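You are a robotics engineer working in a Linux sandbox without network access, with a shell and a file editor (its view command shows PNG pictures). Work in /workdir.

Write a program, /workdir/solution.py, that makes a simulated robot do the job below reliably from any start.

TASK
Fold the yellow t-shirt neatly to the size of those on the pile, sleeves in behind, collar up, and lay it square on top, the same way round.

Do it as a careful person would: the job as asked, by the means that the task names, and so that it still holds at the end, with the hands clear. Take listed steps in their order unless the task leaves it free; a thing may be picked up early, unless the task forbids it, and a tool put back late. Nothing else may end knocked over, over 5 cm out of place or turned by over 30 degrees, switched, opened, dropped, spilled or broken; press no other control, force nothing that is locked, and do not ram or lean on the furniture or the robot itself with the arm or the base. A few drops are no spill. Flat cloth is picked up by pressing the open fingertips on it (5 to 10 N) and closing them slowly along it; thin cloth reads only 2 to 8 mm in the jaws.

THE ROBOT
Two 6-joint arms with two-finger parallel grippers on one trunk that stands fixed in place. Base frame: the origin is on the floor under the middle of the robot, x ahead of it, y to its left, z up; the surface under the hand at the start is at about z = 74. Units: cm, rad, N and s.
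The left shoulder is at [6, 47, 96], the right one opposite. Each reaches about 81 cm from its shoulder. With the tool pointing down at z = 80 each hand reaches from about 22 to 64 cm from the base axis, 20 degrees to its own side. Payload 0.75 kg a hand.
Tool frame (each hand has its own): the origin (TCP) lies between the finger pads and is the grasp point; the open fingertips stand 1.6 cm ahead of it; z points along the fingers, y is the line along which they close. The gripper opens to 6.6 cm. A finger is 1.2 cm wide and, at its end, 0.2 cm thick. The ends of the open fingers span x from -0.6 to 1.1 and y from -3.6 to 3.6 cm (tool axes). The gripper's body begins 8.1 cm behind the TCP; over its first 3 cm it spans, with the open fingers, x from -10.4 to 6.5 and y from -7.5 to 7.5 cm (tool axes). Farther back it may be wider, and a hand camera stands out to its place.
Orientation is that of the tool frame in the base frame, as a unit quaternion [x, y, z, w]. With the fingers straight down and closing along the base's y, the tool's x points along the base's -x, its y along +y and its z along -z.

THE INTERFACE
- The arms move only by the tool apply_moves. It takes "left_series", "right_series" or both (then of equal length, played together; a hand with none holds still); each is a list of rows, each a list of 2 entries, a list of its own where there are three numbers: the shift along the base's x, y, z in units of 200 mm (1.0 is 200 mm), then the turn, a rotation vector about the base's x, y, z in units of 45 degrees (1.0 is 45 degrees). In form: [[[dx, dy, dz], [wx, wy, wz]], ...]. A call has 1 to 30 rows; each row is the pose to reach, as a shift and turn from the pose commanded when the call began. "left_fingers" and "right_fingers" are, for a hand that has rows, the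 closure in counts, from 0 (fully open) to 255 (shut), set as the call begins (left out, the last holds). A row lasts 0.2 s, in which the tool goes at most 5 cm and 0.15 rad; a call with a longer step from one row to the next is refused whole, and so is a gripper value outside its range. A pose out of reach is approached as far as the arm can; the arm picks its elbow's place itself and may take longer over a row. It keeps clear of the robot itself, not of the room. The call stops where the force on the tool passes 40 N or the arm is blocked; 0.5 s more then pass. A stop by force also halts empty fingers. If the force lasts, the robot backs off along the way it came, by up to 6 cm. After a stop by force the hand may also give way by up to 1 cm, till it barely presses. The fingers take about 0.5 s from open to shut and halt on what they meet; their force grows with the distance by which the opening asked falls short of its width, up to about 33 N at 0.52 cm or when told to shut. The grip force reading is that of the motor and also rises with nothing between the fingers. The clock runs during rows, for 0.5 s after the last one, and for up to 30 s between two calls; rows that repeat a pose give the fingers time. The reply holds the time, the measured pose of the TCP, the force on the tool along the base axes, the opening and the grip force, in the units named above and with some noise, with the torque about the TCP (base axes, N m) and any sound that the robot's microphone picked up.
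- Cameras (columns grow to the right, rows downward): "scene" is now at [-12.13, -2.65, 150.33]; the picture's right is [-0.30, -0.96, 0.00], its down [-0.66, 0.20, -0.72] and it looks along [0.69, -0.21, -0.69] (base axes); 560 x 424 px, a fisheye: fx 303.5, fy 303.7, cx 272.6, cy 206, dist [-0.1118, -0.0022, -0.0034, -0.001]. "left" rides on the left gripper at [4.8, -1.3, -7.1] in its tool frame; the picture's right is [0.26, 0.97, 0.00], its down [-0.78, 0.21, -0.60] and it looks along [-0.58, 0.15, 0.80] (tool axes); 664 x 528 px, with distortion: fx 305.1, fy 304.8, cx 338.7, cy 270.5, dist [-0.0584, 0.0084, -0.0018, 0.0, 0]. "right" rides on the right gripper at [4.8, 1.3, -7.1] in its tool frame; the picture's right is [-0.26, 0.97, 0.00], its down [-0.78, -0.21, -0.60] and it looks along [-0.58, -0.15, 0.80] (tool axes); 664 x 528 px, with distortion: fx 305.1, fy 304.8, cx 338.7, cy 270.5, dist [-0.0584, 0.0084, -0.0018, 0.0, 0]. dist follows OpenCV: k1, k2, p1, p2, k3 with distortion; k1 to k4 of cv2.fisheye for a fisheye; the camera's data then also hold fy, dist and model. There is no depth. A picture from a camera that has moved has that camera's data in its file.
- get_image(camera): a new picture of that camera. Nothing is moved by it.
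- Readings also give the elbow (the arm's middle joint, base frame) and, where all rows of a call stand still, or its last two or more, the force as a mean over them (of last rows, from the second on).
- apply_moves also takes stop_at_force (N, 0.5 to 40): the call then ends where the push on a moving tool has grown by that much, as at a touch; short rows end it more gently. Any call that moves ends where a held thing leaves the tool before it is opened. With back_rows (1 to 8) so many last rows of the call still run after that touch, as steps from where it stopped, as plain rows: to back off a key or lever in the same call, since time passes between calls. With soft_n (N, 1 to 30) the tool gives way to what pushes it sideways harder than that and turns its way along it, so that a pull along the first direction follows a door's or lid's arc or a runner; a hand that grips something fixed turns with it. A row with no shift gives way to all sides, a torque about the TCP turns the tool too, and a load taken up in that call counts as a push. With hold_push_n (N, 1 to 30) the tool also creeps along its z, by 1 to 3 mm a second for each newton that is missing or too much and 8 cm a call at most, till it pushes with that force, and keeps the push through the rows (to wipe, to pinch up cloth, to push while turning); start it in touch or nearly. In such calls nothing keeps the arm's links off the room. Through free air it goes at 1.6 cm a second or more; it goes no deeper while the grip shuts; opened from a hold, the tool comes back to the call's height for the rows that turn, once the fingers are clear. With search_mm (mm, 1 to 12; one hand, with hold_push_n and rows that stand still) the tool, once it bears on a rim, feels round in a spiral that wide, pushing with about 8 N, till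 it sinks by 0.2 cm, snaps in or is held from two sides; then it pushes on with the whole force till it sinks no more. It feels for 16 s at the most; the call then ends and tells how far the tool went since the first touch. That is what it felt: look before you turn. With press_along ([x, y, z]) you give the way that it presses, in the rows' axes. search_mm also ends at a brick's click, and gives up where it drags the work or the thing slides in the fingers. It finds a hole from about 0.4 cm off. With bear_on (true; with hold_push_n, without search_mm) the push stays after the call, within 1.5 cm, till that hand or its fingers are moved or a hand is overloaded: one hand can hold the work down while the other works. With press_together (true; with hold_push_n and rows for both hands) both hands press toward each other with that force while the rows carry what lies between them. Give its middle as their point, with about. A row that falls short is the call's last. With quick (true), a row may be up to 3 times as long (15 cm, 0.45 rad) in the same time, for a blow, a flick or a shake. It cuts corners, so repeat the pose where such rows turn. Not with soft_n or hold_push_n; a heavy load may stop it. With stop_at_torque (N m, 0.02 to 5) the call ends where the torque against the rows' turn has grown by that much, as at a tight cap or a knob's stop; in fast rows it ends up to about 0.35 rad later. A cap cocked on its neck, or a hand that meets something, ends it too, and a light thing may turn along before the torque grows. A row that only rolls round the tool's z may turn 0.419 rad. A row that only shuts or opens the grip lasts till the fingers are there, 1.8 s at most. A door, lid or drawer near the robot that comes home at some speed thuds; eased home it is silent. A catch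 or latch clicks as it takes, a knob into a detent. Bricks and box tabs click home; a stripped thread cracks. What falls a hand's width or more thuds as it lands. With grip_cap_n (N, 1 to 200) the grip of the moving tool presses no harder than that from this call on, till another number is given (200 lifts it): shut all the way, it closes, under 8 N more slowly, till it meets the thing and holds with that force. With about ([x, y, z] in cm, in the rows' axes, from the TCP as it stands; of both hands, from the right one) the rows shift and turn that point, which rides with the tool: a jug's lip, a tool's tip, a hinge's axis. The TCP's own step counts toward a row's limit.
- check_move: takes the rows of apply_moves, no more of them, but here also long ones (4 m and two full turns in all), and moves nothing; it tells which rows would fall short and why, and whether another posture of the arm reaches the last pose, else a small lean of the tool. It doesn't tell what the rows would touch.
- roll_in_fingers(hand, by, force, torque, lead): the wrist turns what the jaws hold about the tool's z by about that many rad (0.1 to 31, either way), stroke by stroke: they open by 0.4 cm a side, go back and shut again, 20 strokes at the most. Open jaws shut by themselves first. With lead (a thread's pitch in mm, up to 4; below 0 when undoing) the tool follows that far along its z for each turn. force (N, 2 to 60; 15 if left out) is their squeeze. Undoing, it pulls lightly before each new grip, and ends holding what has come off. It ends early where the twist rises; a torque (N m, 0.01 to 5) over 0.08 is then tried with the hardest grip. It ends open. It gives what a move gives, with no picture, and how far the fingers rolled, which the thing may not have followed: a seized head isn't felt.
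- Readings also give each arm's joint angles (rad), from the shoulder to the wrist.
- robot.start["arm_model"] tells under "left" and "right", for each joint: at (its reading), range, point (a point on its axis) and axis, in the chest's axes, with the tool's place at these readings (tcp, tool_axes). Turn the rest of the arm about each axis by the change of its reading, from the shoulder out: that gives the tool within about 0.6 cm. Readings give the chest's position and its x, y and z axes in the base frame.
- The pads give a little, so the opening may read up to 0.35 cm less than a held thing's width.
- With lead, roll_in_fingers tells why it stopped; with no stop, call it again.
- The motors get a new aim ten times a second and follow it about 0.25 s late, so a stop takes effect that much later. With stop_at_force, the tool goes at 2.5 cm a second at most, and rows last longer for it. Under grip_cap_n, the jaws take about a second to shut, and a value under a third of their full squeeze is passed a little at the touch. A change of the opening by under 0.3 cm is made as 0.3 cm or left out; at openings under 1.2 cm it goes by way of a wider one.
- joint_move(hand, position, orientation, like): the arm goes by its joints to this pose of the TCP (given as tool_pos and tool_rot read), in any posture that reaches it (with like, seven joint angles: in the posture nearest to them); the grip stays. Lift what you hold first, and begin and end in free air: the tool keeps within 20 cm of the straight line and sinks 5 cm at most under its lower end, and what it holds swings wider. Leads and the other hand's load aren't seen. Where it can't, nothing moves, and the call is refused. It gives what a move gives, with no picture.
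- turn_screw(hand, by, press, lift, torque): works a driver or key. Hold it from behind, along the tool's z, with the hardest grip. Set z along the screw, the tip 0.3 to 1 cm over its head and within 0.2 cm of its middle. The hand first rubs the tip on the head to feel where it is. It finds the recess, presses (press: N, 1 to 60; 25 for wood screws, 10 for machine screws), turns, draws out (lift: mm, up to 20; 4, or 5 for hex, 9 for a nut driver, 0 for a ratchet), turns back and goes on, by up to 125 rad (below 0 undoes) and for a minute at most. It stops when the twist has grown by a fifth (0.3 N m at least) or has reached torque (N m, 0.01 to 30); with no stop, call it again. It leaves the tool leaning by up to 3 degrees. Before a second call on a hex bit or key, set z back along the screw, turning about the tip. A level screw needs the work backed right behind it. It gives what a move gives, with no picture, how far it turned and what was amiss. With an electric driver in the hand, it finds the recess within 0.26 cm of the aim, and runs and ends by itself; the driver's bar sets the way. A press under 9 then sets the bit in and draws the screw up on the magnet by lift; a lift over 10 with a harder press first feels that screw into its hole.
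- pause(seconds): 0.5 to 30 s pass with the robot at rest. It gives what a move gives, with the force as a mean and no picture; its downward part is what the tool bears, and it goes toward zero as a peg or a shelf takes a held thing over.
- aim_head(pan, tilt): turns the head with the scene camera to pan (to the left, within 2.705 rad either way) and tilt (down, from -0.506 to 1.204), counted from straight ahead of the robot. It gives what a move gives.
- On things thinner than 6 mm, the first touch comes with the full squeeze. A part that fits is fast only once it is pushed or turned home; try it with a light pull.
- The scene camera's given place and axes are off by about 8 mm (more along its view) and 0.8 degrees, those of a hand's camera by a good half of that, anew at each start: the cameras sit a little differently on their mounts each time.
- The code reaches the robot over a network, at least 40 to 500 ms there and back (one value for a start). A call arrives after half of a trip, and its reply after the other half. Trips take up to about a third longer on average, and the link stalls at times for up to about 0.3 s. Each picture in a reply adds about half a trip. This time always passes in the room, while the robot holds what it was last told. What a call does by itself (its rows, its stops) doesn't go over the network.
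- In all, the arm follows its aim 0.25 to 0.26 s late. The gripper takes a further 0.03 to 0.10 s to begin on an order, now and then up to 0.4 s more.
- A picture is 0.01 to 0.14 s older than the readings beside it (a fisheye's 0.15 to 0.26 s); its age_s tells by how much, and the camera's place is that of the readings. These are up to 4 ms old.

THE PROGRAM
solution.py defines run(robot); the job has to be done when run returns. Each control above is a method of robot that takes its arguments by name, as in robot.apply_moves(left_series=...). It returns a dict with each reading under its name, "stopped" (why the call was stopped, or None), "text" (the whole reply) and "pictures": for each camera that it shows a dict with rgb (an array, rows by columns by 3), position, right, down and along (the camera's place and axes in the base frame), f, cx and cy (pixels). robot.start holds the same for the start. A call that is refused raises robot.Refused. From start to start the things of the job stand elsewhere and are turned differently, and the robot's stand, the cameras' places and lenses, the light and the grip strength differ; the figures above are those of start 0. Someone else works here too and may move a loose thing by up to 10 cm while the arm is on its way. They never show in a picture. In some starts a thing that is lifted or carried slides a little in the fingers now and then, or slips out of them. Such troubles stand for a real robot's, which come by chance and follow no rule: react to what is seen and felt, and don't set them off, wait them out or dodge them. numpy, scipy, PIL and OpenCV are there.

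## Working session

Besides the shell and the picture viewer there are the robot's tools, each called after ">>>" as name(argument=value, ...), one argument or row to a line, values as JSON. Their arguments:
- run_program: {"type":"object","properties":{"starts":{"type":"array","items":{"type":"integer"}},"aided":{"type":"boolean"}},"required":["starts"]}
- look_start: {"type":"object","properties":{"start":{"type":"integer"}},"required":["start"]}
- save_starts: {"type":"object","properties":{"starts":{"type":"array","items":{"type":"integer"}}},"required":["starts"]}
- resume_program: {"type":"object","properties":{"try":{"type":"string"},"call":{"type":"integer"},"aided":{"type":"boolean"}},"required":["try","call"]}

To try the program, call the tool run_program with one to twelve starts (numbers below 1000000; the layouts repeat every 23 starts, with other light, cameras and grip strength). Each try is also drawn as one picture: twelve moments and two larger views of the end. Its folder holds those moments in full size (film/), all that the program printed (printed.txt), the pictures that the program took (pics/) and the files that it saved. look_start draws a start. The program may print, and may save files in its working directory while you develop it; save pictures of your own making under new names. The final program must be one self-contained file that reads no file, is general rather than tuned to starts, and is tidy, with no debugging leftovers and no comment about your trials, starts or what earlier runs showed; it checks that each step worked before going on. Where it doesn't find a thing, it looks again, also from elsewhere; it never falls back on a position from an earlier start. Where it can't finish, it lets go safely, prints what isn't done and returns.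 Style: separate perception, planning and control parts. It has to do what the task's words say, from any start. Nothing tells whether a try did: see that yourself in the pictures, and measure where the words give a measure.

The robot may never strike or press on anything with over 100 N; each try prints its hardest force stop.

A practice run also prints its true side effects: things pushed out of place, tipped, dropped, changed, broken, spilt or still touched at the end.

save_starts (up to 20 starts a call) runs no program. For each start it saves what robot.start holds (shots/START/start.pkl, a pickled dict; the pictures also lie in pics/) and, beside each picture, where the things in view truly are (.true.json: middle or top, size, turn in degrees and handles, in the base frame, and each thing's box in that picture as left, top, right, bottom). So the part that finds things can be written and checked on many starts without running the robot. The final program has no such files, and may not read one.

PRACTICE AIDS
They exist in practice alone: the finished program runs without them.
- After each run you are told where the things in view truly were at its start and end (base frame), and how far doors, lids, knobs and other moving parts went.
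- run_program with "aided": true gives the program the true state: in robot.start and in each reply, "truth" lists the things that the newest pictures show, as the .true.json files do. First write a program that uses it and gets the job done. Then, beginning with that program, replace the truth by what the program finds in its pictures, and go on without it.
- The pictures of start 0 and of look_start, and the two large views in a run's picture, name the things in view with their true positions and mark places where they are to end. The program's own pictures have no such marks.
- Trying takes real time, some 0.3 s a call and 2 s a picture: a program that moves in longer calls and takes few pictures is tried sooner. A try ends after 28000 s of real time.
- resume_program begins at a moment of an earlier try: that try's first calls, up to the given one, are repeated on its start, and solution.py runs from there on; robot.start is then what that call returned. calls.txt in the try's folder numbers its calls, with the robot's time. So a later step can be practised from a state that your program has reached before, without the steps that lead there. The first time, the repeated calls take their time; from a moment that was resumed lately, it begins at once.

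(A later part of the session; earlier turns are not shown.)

View /workdir/m.png

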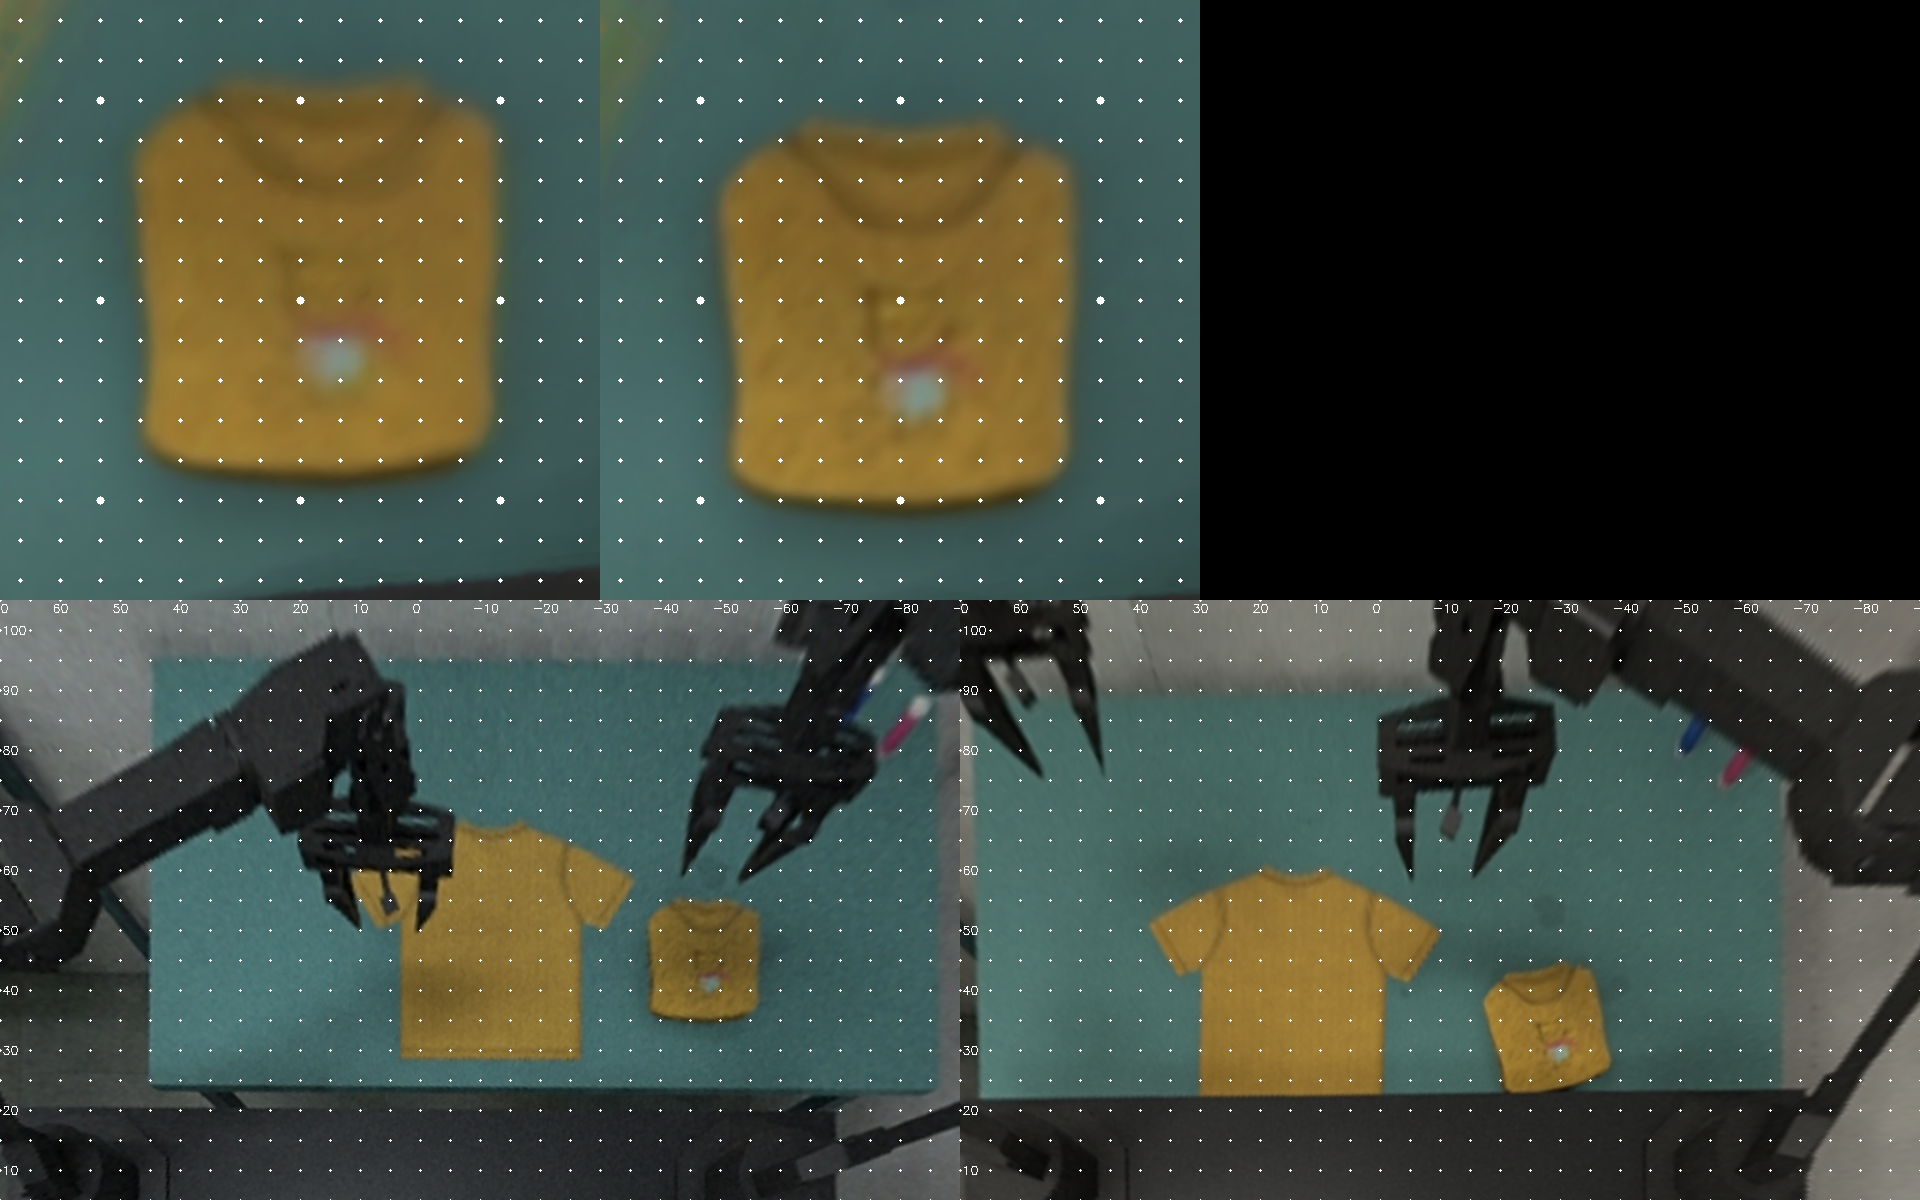

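```bash
cd /workdir && ls && ls src dev && cat src/a_head.py src/b_see.py
```

```text
__pycache__
dev
m.png
m0.png
m1.png
pics
runs
shots
solution.py
src
start0
dev:
an3.py
an3b.py
calib.pkl
cam.py
cmp.py
ctl.py
e1.py
e2.py
e3.py
e4.py
e5.py
e6.py
e7.py
e8.py
e9.py
head8.py
kin.py
lib0.py
lib1.py
mk.py
mont.py
om.py
ops.py
p1.py
t1.py
t2.py
v1.py
v2.py
v3.py
vt.py

src:
a_head.py
b_see.py
"""Folds a t-shirt that lies on its front and lays it on a pile of folded ones.

The shirt is turned face up by its hem. Each side is then pinched up along its
crease, so that side and sleeve hang free and are laid under; with the first
side the shirt is also swung round to the pile's way. The strip is picked up
across its middle, which folds it in half, and laid on the pile. As that takes
both hands, the pile is slid into their reach first and back to its place last.

Lengths are in cm and angles in degrees, in the base frame.
"""
import cv2
import numpy as np
from scipy import ndimage, optimize
from scipy.spatial.transform import Rotation as Rot

HANDS = ('left', 'right')
SIDE = {'left': 1, 'right': -1}
TABLE = 74.15


class Trouble(Exception):
    """A step did not work."""


def unit(deg):
    return np.array([np.cos(np.radians(deg)), np.sin(np.radians(deg))])


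def bearing(v):
    return np.degrees(np.arctan2(v[1], v[0]))


def wrap(deg):
    return (deg + 180) % 360 - 180


def xyz(xy, z):
    return np.array([xy[0], xy[1], z], float)


class Frame:
    """Axes in the table's plane: u runs towards the collar, v to the left of it."""

    def __init__(self, origin, heading):
        self.origin, self.heading = np.array(origin, float), float(heading)
        self.u, self.v = unit(heading), unit(heading + 90)

    def at(self, u, v=0.0):
        return self.origin + np.multiply.outer(u, self.u) + np.multiply.outer(v, self.v)

    def local(self, points):
        return (np.asarray(points) - self.origin) @ np.array([self.u, self.v]).T

    def moved(self, u=0.0, v=0.0, turn=0.0):
        return Frame(self.at(u, v), self.heading + turn)


# ---------------------------------------------------------------- perception

# Half of the shirt's outline as (u, v), from the hem to the nape; u = 0 joins the collar's tips.
PATTERN = np.array([(-39.2, 0), (-39.2, 15), (-16.6, 15), (-17.4, 19), (-9.1, 23.8), (-2.7, 11.6), (0, 4.8), (-0.9, 2.8), (-1.2, 0)])
LENGTH, HALF_WIDTH = -PATTERN[0, 0], PATTERN[1, 1]
PILE_HEIGHT = 4.0
CELL = 0.25
GRID_X, GRID_Y = np.arange(14, 80, CELL), np.arange(-68, 50, CELL)


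def shirt_outline(spacing=0.5):
    corners = np.vstack([PATTERN, PATTERN[::-1] * [1, -1]])
    return np.vstack([np.linspace(a, b, int(np.linalg.norm(b - a) / spacing), endpoint=False) for a, b in zip(corners, corners[1:])])


class Camera:
    """The head's fisheye, with a correction of its place (3 cm) and axes (3 rad)."""

    def __init__(self, picture, correction=np.zeros(6)):
        self.picture = picture
        self.place = np.array(picture['position']) + correction[:3]
        self.axes = Rot.from_rotvec(correction[3:]).apply([picture[k] for k in ('right', 'down', 'along')])

    def pixel(self, points):
        p, k = self.picture, self.picture['dist']
        x, y, z = np.moveaxis((points - self.place) @ self.axes.T, -1, 0)
        r = np.hypot(x, y) + 1e-9
        t = np.arctan2(r, z)
        t = t * (1 + k[0] * t ** 2 + k[1] * t ** 4 + k[2] * t ** 6 + k[3] * t ** 8)
        return np.stack([p['f'] * x / r * t + p['cx'], p['fy'] * y / r * t + p['cy']], -1)

    def colours(self, points):
        uv = self.pixel(points).astype(np.float32)
        return cv2.remap(self.picture['rgb'].astype(np.float32), uv[..., 0], uv[..., 1], cv2.INTER_LINEAR)


class TopView:
    """What a picture shows in the plane at height z: yellow cloth, and where the robot hides the view."""

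    def __init__(self, camera, z=TABLE + 0.4):
        self.camera, self.z = camera, z
        self.xy = np.stack(np.meshgrid(GRID_X, GRID_Y, indexing='ij'), -1)
        self.rgb = cv2.GaussianBlur(camera.colours(np.dstack([self.xy, np.full(self.xy.shape[:2], z)])), (0, 0), 0.8)
        warmth, light = self.rgb[..., 0] - self.rgb[..., 2], self.rgb.sum(-1) + 1
        yellow, table = warmth > 0.2 * light + 10, warmth < -0.06 * light
        if yellow.sum() * CELL ** 2 < 50 or not table.any():
            raise Trouble('no yellow cloth is in view')
        self.yellow = warmth > (np.median(warmth[yellow]) + np.median(warmth[table])) / 2
        self.cloth = ndimage.binary_fill_holes(ndimage.binary_opening(self.yellow, iterations=2))
        dark = ~self.cloth & (light < 0.55 * np.median(light[table])) & (warmth > -0.07 * light)
        self.hidden = ndimage.binary_dilation(ndimage.binary_opening(dark, iterations=2), iterations=4)
        self.keep(self.cloth)

    def keep(self, cloth):
        self.cloth = cloth
        inside, outside = ndimage.distance_transform_edt(cloth), ndimage.distance_transform_edt(~cloth)
        self.depth = ndimage.gaussian_filter(np.where(cloth, inside - 0.5, 0.5 - outside) * CELL, 1)

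    def sample(self, field, points):
        cells = np.moveaxis((points - [GRID_X[0], GRID_Y[0]]) / CELL, -1, 0)
        return ndimage.map_coordinates(field.astype(float), cells, order=1, mode='nearest')

    def drop(self, frame, half_length, half_width):
        """Leave out the cloth within this rectangle."""
        local = np.abs(frame.local(self.xy))
        self.keep(self.cloth & ((local[..., 0] > half_length) | (local[..., 1] > half_width)))

    def fit(self, frame, outline, turning=True):
        """The frame moved so that the outline lies on the cloth's edge, and the share of it that does."""
        for reach in (2.0, 0.5):
            seen = outline[self.sample(self.hidden, frame.at(*outline.T)) < 0.5]
            if len(seen) < 0.3 * len(outline):
                return frame, 0.0

            def misfit(x):
                return np.r_[self.sample(self.depth, frame.moved(*x).at(*seen.T)), 0.05 * x]

            step = optimize.least_squares(misfit, np.zeros(3 if turning else 2), loss='cauchy', f_scale=reach, diff_step=None,
                                          jac=lambda x: np.array([(misfit(x + d) - misfit(x - d)) / 0.2 for d in 0.1 * np.eye(len(x))]).T).x
            frame = frame.moved(*step)
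        return frame, np.mean(np.abs(self.sample(self.depth, frame.at(*seen.T))) < 0.8)

    def edge(self, starts, direction, reach=30.0):
        """Median distance from the starts to the cloth's edge that way; None if the edge is hidden."""
        steps = np.arange(0, reach, 0.1)
        lines = starts[:, None] + steps[:, None] * direction
        outside = self.sample(self.depth, lines) < 0
        first = outside.argmax(1)
        valid = (first > 0) & (self.sample(self.hidden, lines[np.arange(len(lines)), first]) < 0.5)
        return float(np.median(steps[first[valid]])) if valid.any() else None

    def search(self, polygon, headings):
        """The frame in which the polygon covers most cloth and least bare table, to about 1 cm."""
        votes = np.where(self.cloth, 1, np.where(self.hidden, 0.3, -1))[::4, ::4].astype(np.float32)
        size, best = int(np.abs(polygon).max() * 1.5) + 2, (-np.inf, None)
        for heading in headings:
            stamp = np.zeros((2 * size + 1, 2 * size + 1), np.uint8)
            cv2.fillPoly(stamp, [np.int32(np.round(Frame((size, size), heading).at(*polygon.T)[:, ::-1]))], 1)
            score = cv2.filter2D(votes, -1, stamp.astype(np.float32), borderType=cv2.BORDER_CONSTANT) / stamp.sum()
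            i, j = np.unravel_index(score.argmax(), score.shape)
            if score[i, j] > best[0]:
                best = (score[i, j], Frame(self.xy[4 * i, 4 * j], heading))
        return best[1]


def find_spread_shirt(view):
    """Frame of a shirt that lies spread out."""
    outline = shirt_outline()
    centred = outline + [LENGTH / 2, 0]
    frame, share = view.fit(view.search(centred, range(-180, 180, 6)), centred)
    return frame.moved(LENGTH / 2), share
```

```bash
cd /workdir/dev && cat ctl.py ops.py head8.py e9.py mk.py
```

```text
import time, pickle
import numpy as np, cv2
from scipy.spatial.transform import Rotation as Rot
np.set_printoptions(precision=2, suppress=True, linewidth=200)

def log(*a):
    with open('log.txt', 'a') as f: print(*a, file=f)

HANDS = ('left', 'right')
TIP = 1.6
TABLE = 74.15
FULL = 6.6
FRICTION_LAG = np.radians([0.2, 1.0, 0.45, 0.3, 0.2, 0.15])
DOWN = Rot.from_quat([0, 1, 0, 0])


def unit(deg):
    return np.array([np.cos(np.radians(deg)), np.sin(np.radians(deg))])


def bearing(v):
    return np.degrees(np.arctan2(v[1], v[0]))


def wrap(deg):
    return (deg + 180) % 360 - 180


def attitude(yaw=0.0, lean=(0, 0)):
    """Fingers down, closing along unit(yaw + 90), then leant to point along lean (degrees, in x and y)."""
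    return (Rot.from_rotvec(np.radians([lean[1], -lean[0], 0])) * Rot.from_euler('z', yaw, degrees=True) * DOWN)


class Pose:
    """Place of the point between the fingertips, and the tool's orientation."""
    def __init__(self, p, r):
        self.p, self.r = np.array(p, float), r

    @property
    def tcp(self):
        return self.p - TIP * self.r.apply([0, 0, 1])

    def moved(self, *shift):
        return Pose(self.p + np.array(shift, float), self.r)

    def at(self, z):
        return Pose([self.p[0], self.p[1], z], self.r)

    def toward(self, other, s):
        return Pose(self.p + (other.p - self.p) * s, Rot.from_rotvec((other.r * self.r.inv()).as_rotvec() * s) * self.r)


class Arm:
    def __init__(self, name, start):
        m, chest = start['arm_model'][name], np.array(start['chest position'])
        self.name = name
        self.used = [i for i, a in enumerate(m['axis']) if np.linalg.norm(a) > 0.5]
        self.at = np.array(m['at'])[self.used]
        self.limits = np.array(m['range'])[self.used]
        self.points = np.array(m['point'])[self.used] + chest
        self.axes = np.array(m['axis'])[self.used]
        self.axes /= np.linalg.norm(self.axes, axis=1)[:, None]
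        self.tcp0 = np.array(m['tcp']) + chest
        self.rot0 = Rot.from_matrix(np.array(m['tool_axes']).T).as_matrix()
        self.shoulder = self.points[1]
        self.hand_length = np.linalg.norm(self.tcp0 - self.points[4])
        self.lag = np.zeros(6)
        self.read(start)
        self.goal = self.pose
        self.command = (self.pose.tcp, self.pose.r)

    def read(self, reply):
        n = self.name
        r = Rot.from_quat(reply[n + '_tool_rot'])
        self.pose = Pose(np.array(reply[n + '_tool_pos']) + TIP * r.apply([0, 0, 1]), r)
        self.q = np.array(reply[n + '_joint angles'])[self.used]
        self.width = reply[n + '_gripper_width']
        self.force = np.array(reply[n + '_ft_force'])

    def forward(self, q):
        R, t, points, axes = np.eye(3), np.zeros(3), [], []
        for turn, a, p in zip(Rot.from_rotvec(self.axes * (q - self.at)[:, None]).as_matrix(), self.axes, self.points):
            points.append(R @ p + t)
            axes.append(R @ a)
            t, R = t + R @ (p - turn @ p), R @ turn
        tcp, axes = R @ self.tcp0 + t, np.array(axes)
        return tcp, Rot.from_matrix(R @ self.rot0), np.vstack([np.cross(axes, tcp - np.array(points)).T, axes.T])

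    def inverse(self, pose, q):
        weight = np.array([1, 1, 1, 20, 20, 20.])
        for _ in range(25):
            tcp, r, J = self.forward(q)
            e = np.r_[pose.tcp - tcp, (pose.r * r.inv()).as_rotvec()] * weight
            if np.abs(e).max() < 0.01:
                break
            J = J * weight[:, None]
            step = np.linalg.solve(J.T @ J + 0.3 * np.eye(6), J.T @ e)
            q = q + step * min(1, 0.4 / np.abs(step).max())
        return q

    def stretch(self, pose):
        return np.linalg.norm(pose.tcp - self.hand_length * pose.r.apply([0, 0, 1]) - self.shoulder)

    def within_reach(self, pose, limit=58.8):
        """The pose, leant away from the shoulder as far as the arm's length asks."""
        out = pose.p - self.shoulder
        axis = np.cross(pose.r.apply([0, 0, 1]), out)
        axis /= np.linalg.norm(axis)
        for angle in np.radians(np.arange(0, 80, 0.5)):
            leant = Pose(pose.p, Rot.from_rotvec(axis * angle) * pose.r)
            if self.stretch(leant) <= limit:
                break
        return leant

    def led(self, pose, q, lag):
        d = self.forward(q)[2] @ lag
        return pose.tcp + d[:3], Rot.from_rotvec(d[3:]) * pose.r

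    def commands(self, path, lead):
        q, lag, out = self.inverse(self.goal, self.q), self.lag, []
        for pose in path:
            nxt = self.inverse(pose, q)
            if lead:
                dq = nxt - q
                lag = lag + (FRICTION_LAG * np.sign(dq) - lag) * np.clip(np.abs(dq) / np.radians(0.5), 0, 1)
            q = nxt
            out.append(self.led(pose, q, lag))
        return out, lag


class Rig:
    def __init__(self, robot):
        self.robot, self.reply = robot, robot.start
        self.arm = {h: Arm(h, robot.start) for h in HANDS}
        self.n = 0

    def play(self, paths, width=None, touching=False, **options):
        """One call after the other along the paths. False if one was stopped."""
        count = max(len(p) for p in paths.values())
        paths = {h: [self.arm[h].within_reach(x) for x in list(p) + [p[-1]] * (count - len(p))] for h, p in paths.items()}
        planned, lags = {}, {}
        for h, path in paths.items():
            planned[h], lags[h] = self.arm[h].commands(path, 'hold_push_n' not in options)
            planned[h].insert(0, self.arm[h].command)
        rows = {h: [] for h in paths}
        for k in range(count):
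            steps = {h: (c[k + 1][0] - c[k][0], (c[k + 1][1] * c[k][1].inv()).as_rotvec()) for h, c in planned.items()}
            parts = max(int(max(np.linalg.norm(d) / 4.95, np.linalg.norm(w) / 0.148)) + 1 for d, w in steps.values())
            for h, (d, w) in steps.items():
                p, r = planned[h][k]
                rows[h] += [(p + d * i / parts, Rot.from_rotvec(w * i / parts) * r) for i in range(1, parts + 1)]
        total = len(next(iter(rows.values())))
        for h, w in (width or {}).items():
            options[h + '_fingers'] = int(np.clip(round(255 * (1 - w / FULL)), 0, 255))
        swing = max(sum((b[1] * a[1].inv()).magnitude() for a, b in zip(row, row[1:])) for row in rows.values())
        size = 30 if swing < 2.9 else 20
        for i in range(0, total, size):
            for h, row in rows.items():
                p0, r0 = self.arm[h].command
                options[h + '_series'] = [[((p - p0) / 20).tolist(), ((r * r0.inv()).as_rotvec() / (np.pi / 4)).tolist()] for p, r in row[i:i + size]]
                self.arm[h].command = row[i:i + size][-1]
            self.reply = self.robot.apply_moves(**options)
            stopped = self.reply['stopped'] or next((f'{k}: {v}' for k, v in self.reply.items() if 'approached as far' in k), None)
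            if stopped:
                log('STOP', stopped)
                break
        for h, arm in self.arm.items():
            arm.read(self.reply)
            if h not in paths:
                continue
            arm.lag = np.zeros(6) if stopped else lags[h]
            if 'hold_push_n' in options and not stopped:
                sink = np.linalg.lstsq(arm.forward(arm.q)[2], [0, 0, -0.5, 0, 0, 0], rcond=None)[0]
                arm.lag = sink + FRICTION_LAG * np.clip(sink / np.radians(0.2), -1, 1)
            arm.goal = arm.pose if stopped else paths[h][-1]
            if 'hold_push_n' in options:
                arm.goal = Pose(arm.pose.p, arm.goal.r)
            if stopped or not touching:
                arm.command = arm.led(arm.pose, arm.q, arm.lag)
        return not stopped

    def through(self, ways, step=4.5, **options):
        """Straight lines through the given poses; the hands reach theirs together."""
        paths = {h: [] for h in ways}
        now = {h: self.arm[h].goal for h in ways}
        for k in range(len(next(iter(ways.values())))):
            s = step[k] if isinstance(step, (list, tuple)) else step
            n = max(int(max(np.linalg.norm(w[k].tcp - now[h].tcp) / s, (w[k].r * now[h].r.inv()).magnitude() / 0.135)) + 1 for h, w in ways.items())
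            for h, w in ways.items():
                paths[h] += [now[h].toward(w[k], i / n) for i in range(1, n + 1)]
                now[h] = w[k]
        return self.play(paths, **options)

    def reachable(self, h, p, yaw, lean=(0, 0), along=None, limit=57.5):
        """Pose at p, leant further (along that bearing, or away from the shoulder) as far as the reach asks."""
        arm = self.arm[h]
        out = np.array(p[:2]) - arm.shoulder[:2]
        way = unit(bearing(out) if along is None else along)
        way = way if way @ out > 0 else -way
        for extra in np.arange(0, 50, 1.0):
            pose = Pose(p, attitude(yaw, np.array(lean) + extra * way))
            if arm.stretch(pose) <= limit:
                break
        return pose

    # development only
    def show(self, tag, hands=HANDS):
        for h in hands:
            a = self.arm[h]
            log(f"[{self.reply['clock']:.0f}] {tag} {h[0]} {a.pose.p.round(1)} err {(a.pose.p - a.goal.p).round(1)} rot {np.degrees((a.pose.r * a.goal.r.inv()).as_rotvec()).round(0)} lean {np.degrees(np.arccos(-a.pose.r.apply([0,0,1])[2])):.0f} Fz {a.force[2]} w {a.width}")

    def pic(self, cam):
        r = self.robot.get_image(camera=cam)
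        for t in r.get('truth', []):
            if t['name'] == 'yellow t-shirt' and cam == 'scene':
                log('   TRUTH', *[t[k] for k in ('centre', 'own_corners', 'neck', 'top_z', 'lies_open')])
        return r['pictures'][cam]


def pinch(b, poses, opening=5, force=7, pics=True, level=TABLE):
    hs = list(poses)
    b.through({h: [b.arm[h].goal.at(max(82, b.arm[h].goal.p[2])), p.at(level + 8), p.at(level + 0.6)] for h, p in poses.items()}, step=[4.5, 4.5, 2.5], width={h: opening for h in hs}); b.show('above', hs)
    b.play({h: [poses[h].at(b.arm[h].goal.p[2])] * 5 for h in hs}, hold_push_n=force); b.show('press', hs)
    b.play({h: [b.arm[h].goal] * 6 for h in hs}, width={h: 0 for h in hs}, hold_push_n=force, grip_cap_n=30); b.show('closed', hs)
    if pics:
        for h in hs: b.pic(h)


def park(b, pic=True):
    b.through({h: [b.arm[h].goal.at(max(84, b.arm[h].goal.p[2])), Pose([32, s * 36, 98], attitude(-s * 20))] for h, s in (('left', 1), ('right', -1))}, width={h: FULL for h in HANDS})
    if pic: b.pic('scene')


def key(robot, table):
    pan = robot.start['head pan, tilt']
    return min(table, key=lambda e: abs(e[0] - pan[0]) + abs(e[1] - pan[1]))[2]


def truth(robot):
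    t = robot.get_image(camera='scene')['truth']
    shirt = [x for x in t if x['name'] == 'yellow t-shirt'][0]
    pile = max([x for x in t if x['name'] != 'yellow t-shirt'], key=lambda x: x['centre'][2])
    return shirt, pile


def xyz(p, z): return np.array([p[0], p[1], z])
def grip_pose(b, h, xy, yaw, z=TABLE, slack=25, limit=57.5, lean0=0):
    """Least awkward pose with both fingertips level, closing about along unit(yaw + 90)."""
    arm, best = b.arm[h], None
    for dy in range(-slack, slack + 1, 5):
        for lean in range(-50, 51, 2):
            cost = abs(lean - lean0) + 1.2 * abs(dy)
            if best and cost >= best[0]: continue
            pose = Pose(xyz(xy, z), attitude(yaw + dy, lean * unit(yaw + dy)))
            if arm.stretch(pose) > limit: continue
            body = pose.tcp + pose.r.apply([[x, y, -8.1] for x in (-3.6, 6.5) for y in (-7.3, 7.3)])
            if ((body[:, 0] < 18.2) & (body[:, 2] < 85)).any(): continue
            best = (cost, pose)
    return best[1]


def pinch(b, poses, opening=5, force=6, level=TABLE):
    hs = list(poses)
    assert b.through({h: [p.at(84), p.at(level + 4), p.at(level + 0.7)] for h, p in poses.items()}, step=[4.5, 4.5, 2.2], width={h: opening for h in hs}); b.show('above', hs)
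    for k in range(3):
        b.play({h: [poses[h].at(b.arm[h].goal.p[2])] * 4 for h in hs}, hold_push_n=force, press_along=[0, 0, -1]); b.show('press', hs)
        ok = b.play({h: [b.arm[h].goal] * 6 for h in hs}, width={h: 0 for h in hs}, hold_push_n=force, grip_cap_n=30, press_along=[0, 0, -1]); b.show('closed', hs)
        if not ok:
            log(b.reply['text'][:900])
            b.play({h: [b.arm[h].goal] * 5 for h in hs}, width={h: 0 for h in hs}); b.show('closed again', hs)
        hs = [h for h in hs if b.arm[h].width < 0.17]
        if not hs: return
        log('MISS', hs)
        b.play({h: [b.arm[h].goal.moved(0, 0, 1.5)] * 3 for h in hs}, width={h: opening + 0.7 for h in hs}, grip_cap_n=200)
        b.through({h: [poses[h].at(level + 0.5)] for h in hs}, step=1); force += 2
    assert False


def turned(r, outward, deg):
    """r turned so that the fingers point against outward"""
    return Rot.from_rotvec(np.radians(deg) * np.array([-outward[1], outward[0], 0])) * r


def release(b, hs, outward, far=2.5, op=2.5):
    b.play({h: [b.arm[h].goal] for h in hs}, width={h: op for h in hs})
    b.through({h: [b.arm[h].goal.moved(*(outward * far), 0), b.arm[h].goal.moved(*(outward * (far + 1)), 7)] for h in hs}, step=[2.2, 4])


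def tuck(b, pts, ends, outward, H, yaws, op=5, lean0=None, level=TABLE, zend=0.8):
    base = {h: grip_pose(b, h, p, yaws[h], lean0=(lean0 or {}).get(h, 0)) for h, p in pts.items()}
    pinch(b, base, op, level=level)
    apex = {h: xyz(ends[h] - outward * H[h], TABLE + H[h] + 0.5) for h in pts}
    b.through({h: [base[h].at(TABLE + 2), Pose(apex[h], base[h].r)] for h in pts}, step=2.2); b.show('up')
    b.pic('scene')
    b.through({h: [Pose(xyz(ends[h] - outward * (H[h] / 2 - 1), TABLE + H[h] / 2), base[h].r), Pose(xyz(ends[h], TABLE + zend), base[h].r)] for h in pts}, step=1.8); b.show('down')
    release(b, list(pts), outward)


def aside(b):
    b.through({h: [b.arm[h].goal.at(max(84, b.arm[h].goal.p[2])), Pose([32, s * 34, 96], attitude(-s * 20))] for h, s in (('left', 1), ('right', -1))}, width={h: 5 for h in HANDS})
    r = b.robot.get_image(camera='scene')['truth']
    shirt = [x for x in r if x['name'] == 'yellow t-shirt'][0]
    log('   TRUTH', *[shirt[k] for k in ('centre', 'own_corners', 'neck', 'top_z', 'lies_open')])
    return shirt



def run(robot):
    try: job(robot)
    except Exception:
        import traceback; log(traceback.format_exc()[-500:])


def grip_pose(b, h, xy, yaw, z=TABLE, slack=25, limit=57.5, lean0=0):
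    """Least awkward pose with both fingertips level, closing about along unit(yaw + 90)."""
    arm, best = b.arm[h], None
    for dy in range(-slack, slack + 1, 5):
        for lean in range(-50, 51, 2):
            cost = abs(lean - lean0) + 1.2 * abs(dy)
            if best and cost >= best[0]: continue
            pose = Pose(xyz(xy, z), attitude(yaw + dy, lean * unit(yaw + dy)))
            if arm.stretch(pose) > limit: continue
            body = pose.tcp + pose.r.apply([[x, y, -8.1] for x in (-3.6, 6.5) for y in (-7.3, 7.3)])
            if ((body[:, 0] < 18.2) & (body[:, 2] < 85)).any(): continue
            best = (cost, pose)
    return best[1]


def pinch(b, poses, opening=5, force=6, level=TABLE):
    hs = list(poses)
    assert b.through({h: [p.at(84), p.at(level + 4), p.at(level + 0.7)] for h, p in poses.items()}, step=[4.5, 4.5, 2.2], width={h: opening for h in hs}); b.show('above', hs)
    for k in range(3):
        b.play({h: [poses[h].at(b.arm[h].goal.p[2])] * 4 for h in hs}, hold_push_n=force, press_along=[0, 0, -1]); b.show('press', hs)
        ok = b.play({h: [b.arm[h].goal] * 6 for h in hs}, width={h: 0 for h in hs}, hold_push_n=force, grip_cap_n=30, press_along=[0, 0, -1]); b.show('closed', hs)
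        if not ok:
            log(b.reply['text'][:900])
            b.play({h: [b.arm[h].goal] * 5 for h in hs}, width={h: 0 for h in hs}); b.show('closed again', hs)
        hs = [h for h in hs if b.arm[h].width < 0.17]
        if not hs: return
        log('MISS', hs)
        b.play({h: [b.arm[h].goal.moved(0, 0, 1.5)] * 3 for h in hs}, width={h: opening + 0.7 for h in hs}, grip_cap_n=200)
        b.through({h: [poses[h].at(level + 0.5)] for h in hs}, step=1); force += 2
    assert False


def turned(r, outward, deg):
    """r turned so that the fingers point against outward"""
    return Rot.from_rotvec(np.radians(deg) * np.array([-outward[1], outward[0], 0])) * r


def release(b, hs, outward, far=2.5, op=2.5):
    b.play({h: [b.arm[h].goal] for h in hs}, width={h: op for h in hs})
    b.through({h: [b.arm[h].goal.moved(*(outward * far), 0), b.arm[h].goal.moved(*(outward * (far + 1)), 7)] for h in hs}, step=[2.2, 4])


def tuck(b, pts, ends, outward, H, yaws, op=5, lean0=None, level=TABLE, zend=0.8):
    base = {h: grip_pose(b, h, p, yaws[h], lean0=(lean0 or {}).get(h, 0)) for h, p in pts.items()}
    pinch(b, base, op, level=level)
    apex = {h: xyz(ends[h] - outward * H[h], TABLE + H[h] + 0.5) for h in pts}
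    b.through({h: [base[h].at(TABLE + 2), Pose(apex[h], base[h].r)] for h in pts}, step=2.2); b.show('up')
    b.pic('scene')
    b.through({h: [Pose(xyz(ends[h] - outward * (H[h] / 2 - 1), TABLE + H[h] / 2), base[h].r), Pose(xyz(ends[h], TABLE + zend), base[h].r)] for h in pts}, step=1.8); b.show('down')
    release(b, list(pts), outward)


def aside(b):
    b.through({h: [b.arm[h].goal.at(max(84, b.arm[h].goal.p[2])), Pose([32, s * 34, 96], attitude(-s * 20))] for h, s in (('left', 1), ('right', -1))}, width={h: 5 for h in HANDS})
    r = b.robot.get_image(camera='scene')['truth']
    shirt = [x for x in r if x['name'] == 'yellow t-shirt'][0]
    log('   TRUTH', *[shirt[k] for k in ('centre', 'own_corners', 'neck', 'top_z', 'lies_open')])
    return shirt



def run(robot):
    try: job(robot)
    except Exception:
        import traceback; log(traceback.format_exc()[-500:])


def pair(m, beta, S, z, lean=(0, 0)):
    e = unit(beta)
    return {'left': Pose(xyz(np.array(m) + e * S / 2, z), attitude(beta - 180, -e * lean[0])), 'right': Pose(xyz(np.array(m) - e * S / 2, z), attitude(beta, e * lean[1]))}

def look(b, yaws):
    b.through({h: [b.arm[h].goal.at(max(84, b.arm[h].goal.p[2])), Pose([34, s * 38 + 4, 96], attitude(yaws[h]))] for h, s in (('left', 1), ('right', -1))}, width={h: 5 for h in HANDS})
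    r = b.robot.get_image(camera='scene')['truth']
    shirt = [x for x in r if x['name'] == 'yellow t-shirt'][0]
    log('   TRUTH', *[shirt[k] for k in ('centre', 'own_corners', 'neck', 'top_z', 'lies_open')])
    return np.array(shirt['own_corners'])[:, :2], np.array(shirt['neck'][:2])

def job(robot):
    b = Rig(robot); v = key(robot, KEYS); log('variant', v)
    robot.aim_head(pan=0.0, tilt=0.9)
    shirt, pile = truth(robot)
    c = np.array(shirt['own_corners'])[:, :2]; o = (c[0] + c[1]) / 2; ev = (c[1] - c[0]) / np.linalg.norm(c[1] - c[0]); eu = np.array([ev[1], -ev[0]])
    P = lambda u, w: o + u * eu + w * ev
    S = {'left': 1, 'right': -1}
    def go(*ls, **kw): return b.through({h: [l[h] for l in ls] for h in S}, **kw)
    fv = v % 4
    u0, v0, yw, op = ((3, 13, 90, 5), (3, 13, 90, 5), (1.5, 13.2, 0, 5), (2, 13, 90, 3.6))[fv]
    if yw:
        u0 = max(u0, 24.2 - min(P(0, 13)[0], P(0, -13)[0]))
        g = {h: Pose(xyz(P(u0, s * v0), TABLE), attitude(bearing(eu) - s * yw)) for h, s in S.items()}
    else:
        g = {h: Pose(xyz(P(u0, s * v0), TABLE), attitude(bearing(eu), -eu * 15)) for h, s in S.items()}
    pinch(b, g, op)
    half = v0 + 0.2 if yw else v0 - 2
    yc = max(5, pile['centre'][1] + 10.5 + 24.5); a = -6; e = unit(a); land = np.array([20.5, yc + 1.5]); L = 37 - u0
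    def line(m, z, lean, a=a):
        return {h: Pose(xyz(m + s * half * unit(a + 90), z), attitude(a - s * yw, lean * unit(a))) for h, s in S.items()}
    l0 = 0 if yw else -10
    first = line(P(u0 + 1, 0), 78, l0, bearing(eu))
    if not yw: first = {h: g[h].moved(1, -s * 1, 4) for h, s in S.items()}
    go(first, line(P(u0 + 6, 0), 94, 10, bearing(eu)), line(land + e * 4, TABLE + L + 3, 15), line(land, TABLE + L + 3, 15), step=[2.5, 3.5, 3.5, 2]); b.show('hang')
    run = L + 4.5
    go(line(land + e * 3, TABLE + L - 1, 10), line(land + e * (L / 2 + 2), TABLE + L / 2, 0), line(land + e * (L - 1), TABLE + 3.5, 0), line(land + e * run, TABLE + 1.8, 0), step=[2, 2.5, 2.5, 2]); b.show('laid')
    if fv == 1:
        b.play({h: [b.arm[h].goal] * 2 for h in S}, width={h: 3 for h in S})
        b.through({h: [b.arm[h].goal.moved(*(e * 7), 0), b.arm[h].goal.moved(*(e * 7), 7)] for h in S}, step=[1.5, 4]); b.show('swept')
    else:
        release(b, HANDS, e, far=2.5, op=3)
    c, neck = look(b, {'left': 0, 'right': 100} if True else None)

    vc, vh = ((8.5, 8.5), (8.5, 7.5), (8, 7))[v // 4]
    e = neck - (c[0] + c[1]) / 2; e /= np.linalg.norm(e); beta = bearing(e) % 360; f = unit(beta + 90)
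    span = 24.5
    gl, gr = neck - 4 * e + vc * f, neck - (4 + span) * e + vh * f
    pinch(b, {'left': grip_pose(b, 'left', gl, beta - 180, lean0=8), 'right': grip_pose(b, 'right', gr, beta)}, 5)
    m = (gl + gr) / 2; sp = span + 0.2
    go({h: b.arm[h].goal.moved(0, 0.5, 3) for h in S}, pair(m - 8 * f, beta, sp, 92, (10, 0)), pair((43, m[1] + 9), beta - 15, sp, TABLE + 33, (10, 0)), pair((43, 4), 135, sp, TABLE + 33, (5, 0)), pair((43, -2), 90, sp, TABLE + 33), pair((43.5, -10), 45, sp, TABLE + 33, (0, 5)), pair((43.5, -13.6), 22, sp, TABLE + 32, (0, 10)), step=[2.2, 3, 3, 3, 3, 3, 2]); b.show('hang')
    b.pic('scene')
    go(pair((43.5, -11), 20, sp, TABLE + 28.5, (0, 10)), pair((43.5, 2), 14, sp, TABLE + 15.5, (0, 10)), pair((43.7, 15), 8, sp, TABLE + 3, (0, 10)), pair((43.8, 19.5), 6, sp, TABLE + 1.2, (0, 10)), step=[2, 2.2, 2.2, 1.6]); b.show('laid')
    A = {h: b.arm[h].pose.p[:2] for h in S}
    release(b, HANDS, unit(96))
    c, neck = look(b, {'left': -100, 'right': 0})

    beta = bearing(neck - (c[1] + 15.1 * unit(bearing(neck - c[1]) + 90 - 22))); e = unit(beta); f = unit(beta + 90)
    log('beta', beta, 'fold A from neck', (A['left'] - neck) @ f, (A['right'] - neck) @ f)
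    pts = {'left': neck - 4 * e - vc * f, 'right': neck - (4 + span) * e - vh * f}
    tuck(b, pts, {h: p + f * 0.3 for h, p in pts.items()}, -f, {'left': 13.5, 'right': 10}, {'left': beta - 180, 'right': beta}, lean0={'right': 8})
    c, neck = look(b, {'left': -90, 'right': 20})

    w = (vc + vh) / 2 - 1.5
    pts = {'left': neck - 19 * e + w * f, 'right': neck - 19 * e - w * f}
    g = {'left': grip_pose(b, 'left', pts['left'], beta - 90, lean0=20), 'right': grip_pose(b, 'right', pts['right'], beta - 90 if v % 2 else beta + 90, lean0=-20 if v % 2 else 20)} if False else \
        {'left': grip_pose(b, 'left', pts['left'], beta - 90, lean0=25), 'right': grip_pose(b, 'right', pts['right'], beta + 90, lean0=25)}
    pinch(b, g, 5, level=TABLE + 0.3)
    def two(m, beta, z):
        n = unit(beta + 90)
        return {h: Pose(xyz(np.array(m) + s * n * (w + 0.2), z), attitude(beta - s * 90, -s * n * 25)) for h, s in S.items()}
    m = neck - 19 * e
    go(two(m, beta, TABLE + 3), two(m, beta, TABLE + 21), two((49, 0), 0, TABLE + 21), step=[2, 2.5, 2.5]); b.show('hang'); b.pic('scene')
    go(two((48, 0), 0, TABLE + 17), two((40, 0), 0, TABLE + 9.5), two((31, 0), 0, TABLE + 1.5), step=1.8); b.show('laid')
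    release(b, HANDS, unit(180))
    look(b, {'left': -40, 'right': 40})
    b.through({'left': [Pose([39, 5, 98], attitude(0, (-15, 0)))]}, width={'left': FULL}); b.pic('left')
"""mk.py experiment.py start... : builds solution.py, with VARIANTS keyed by the saved starts"""
import sys, pickle
tab=[(*pickle.load(open(f'/workdir/shots/{s}/start.pkl','rb'))['head pan, tilt'],i) for i,s in enumerate(sys.argv[2:])]
open('/workdir/solution.py','w').write(open('ctl.py').read()+open('ops.py').read()+f'\nKEYS={tab}\n'+open(sys.argv[1]).read())
```

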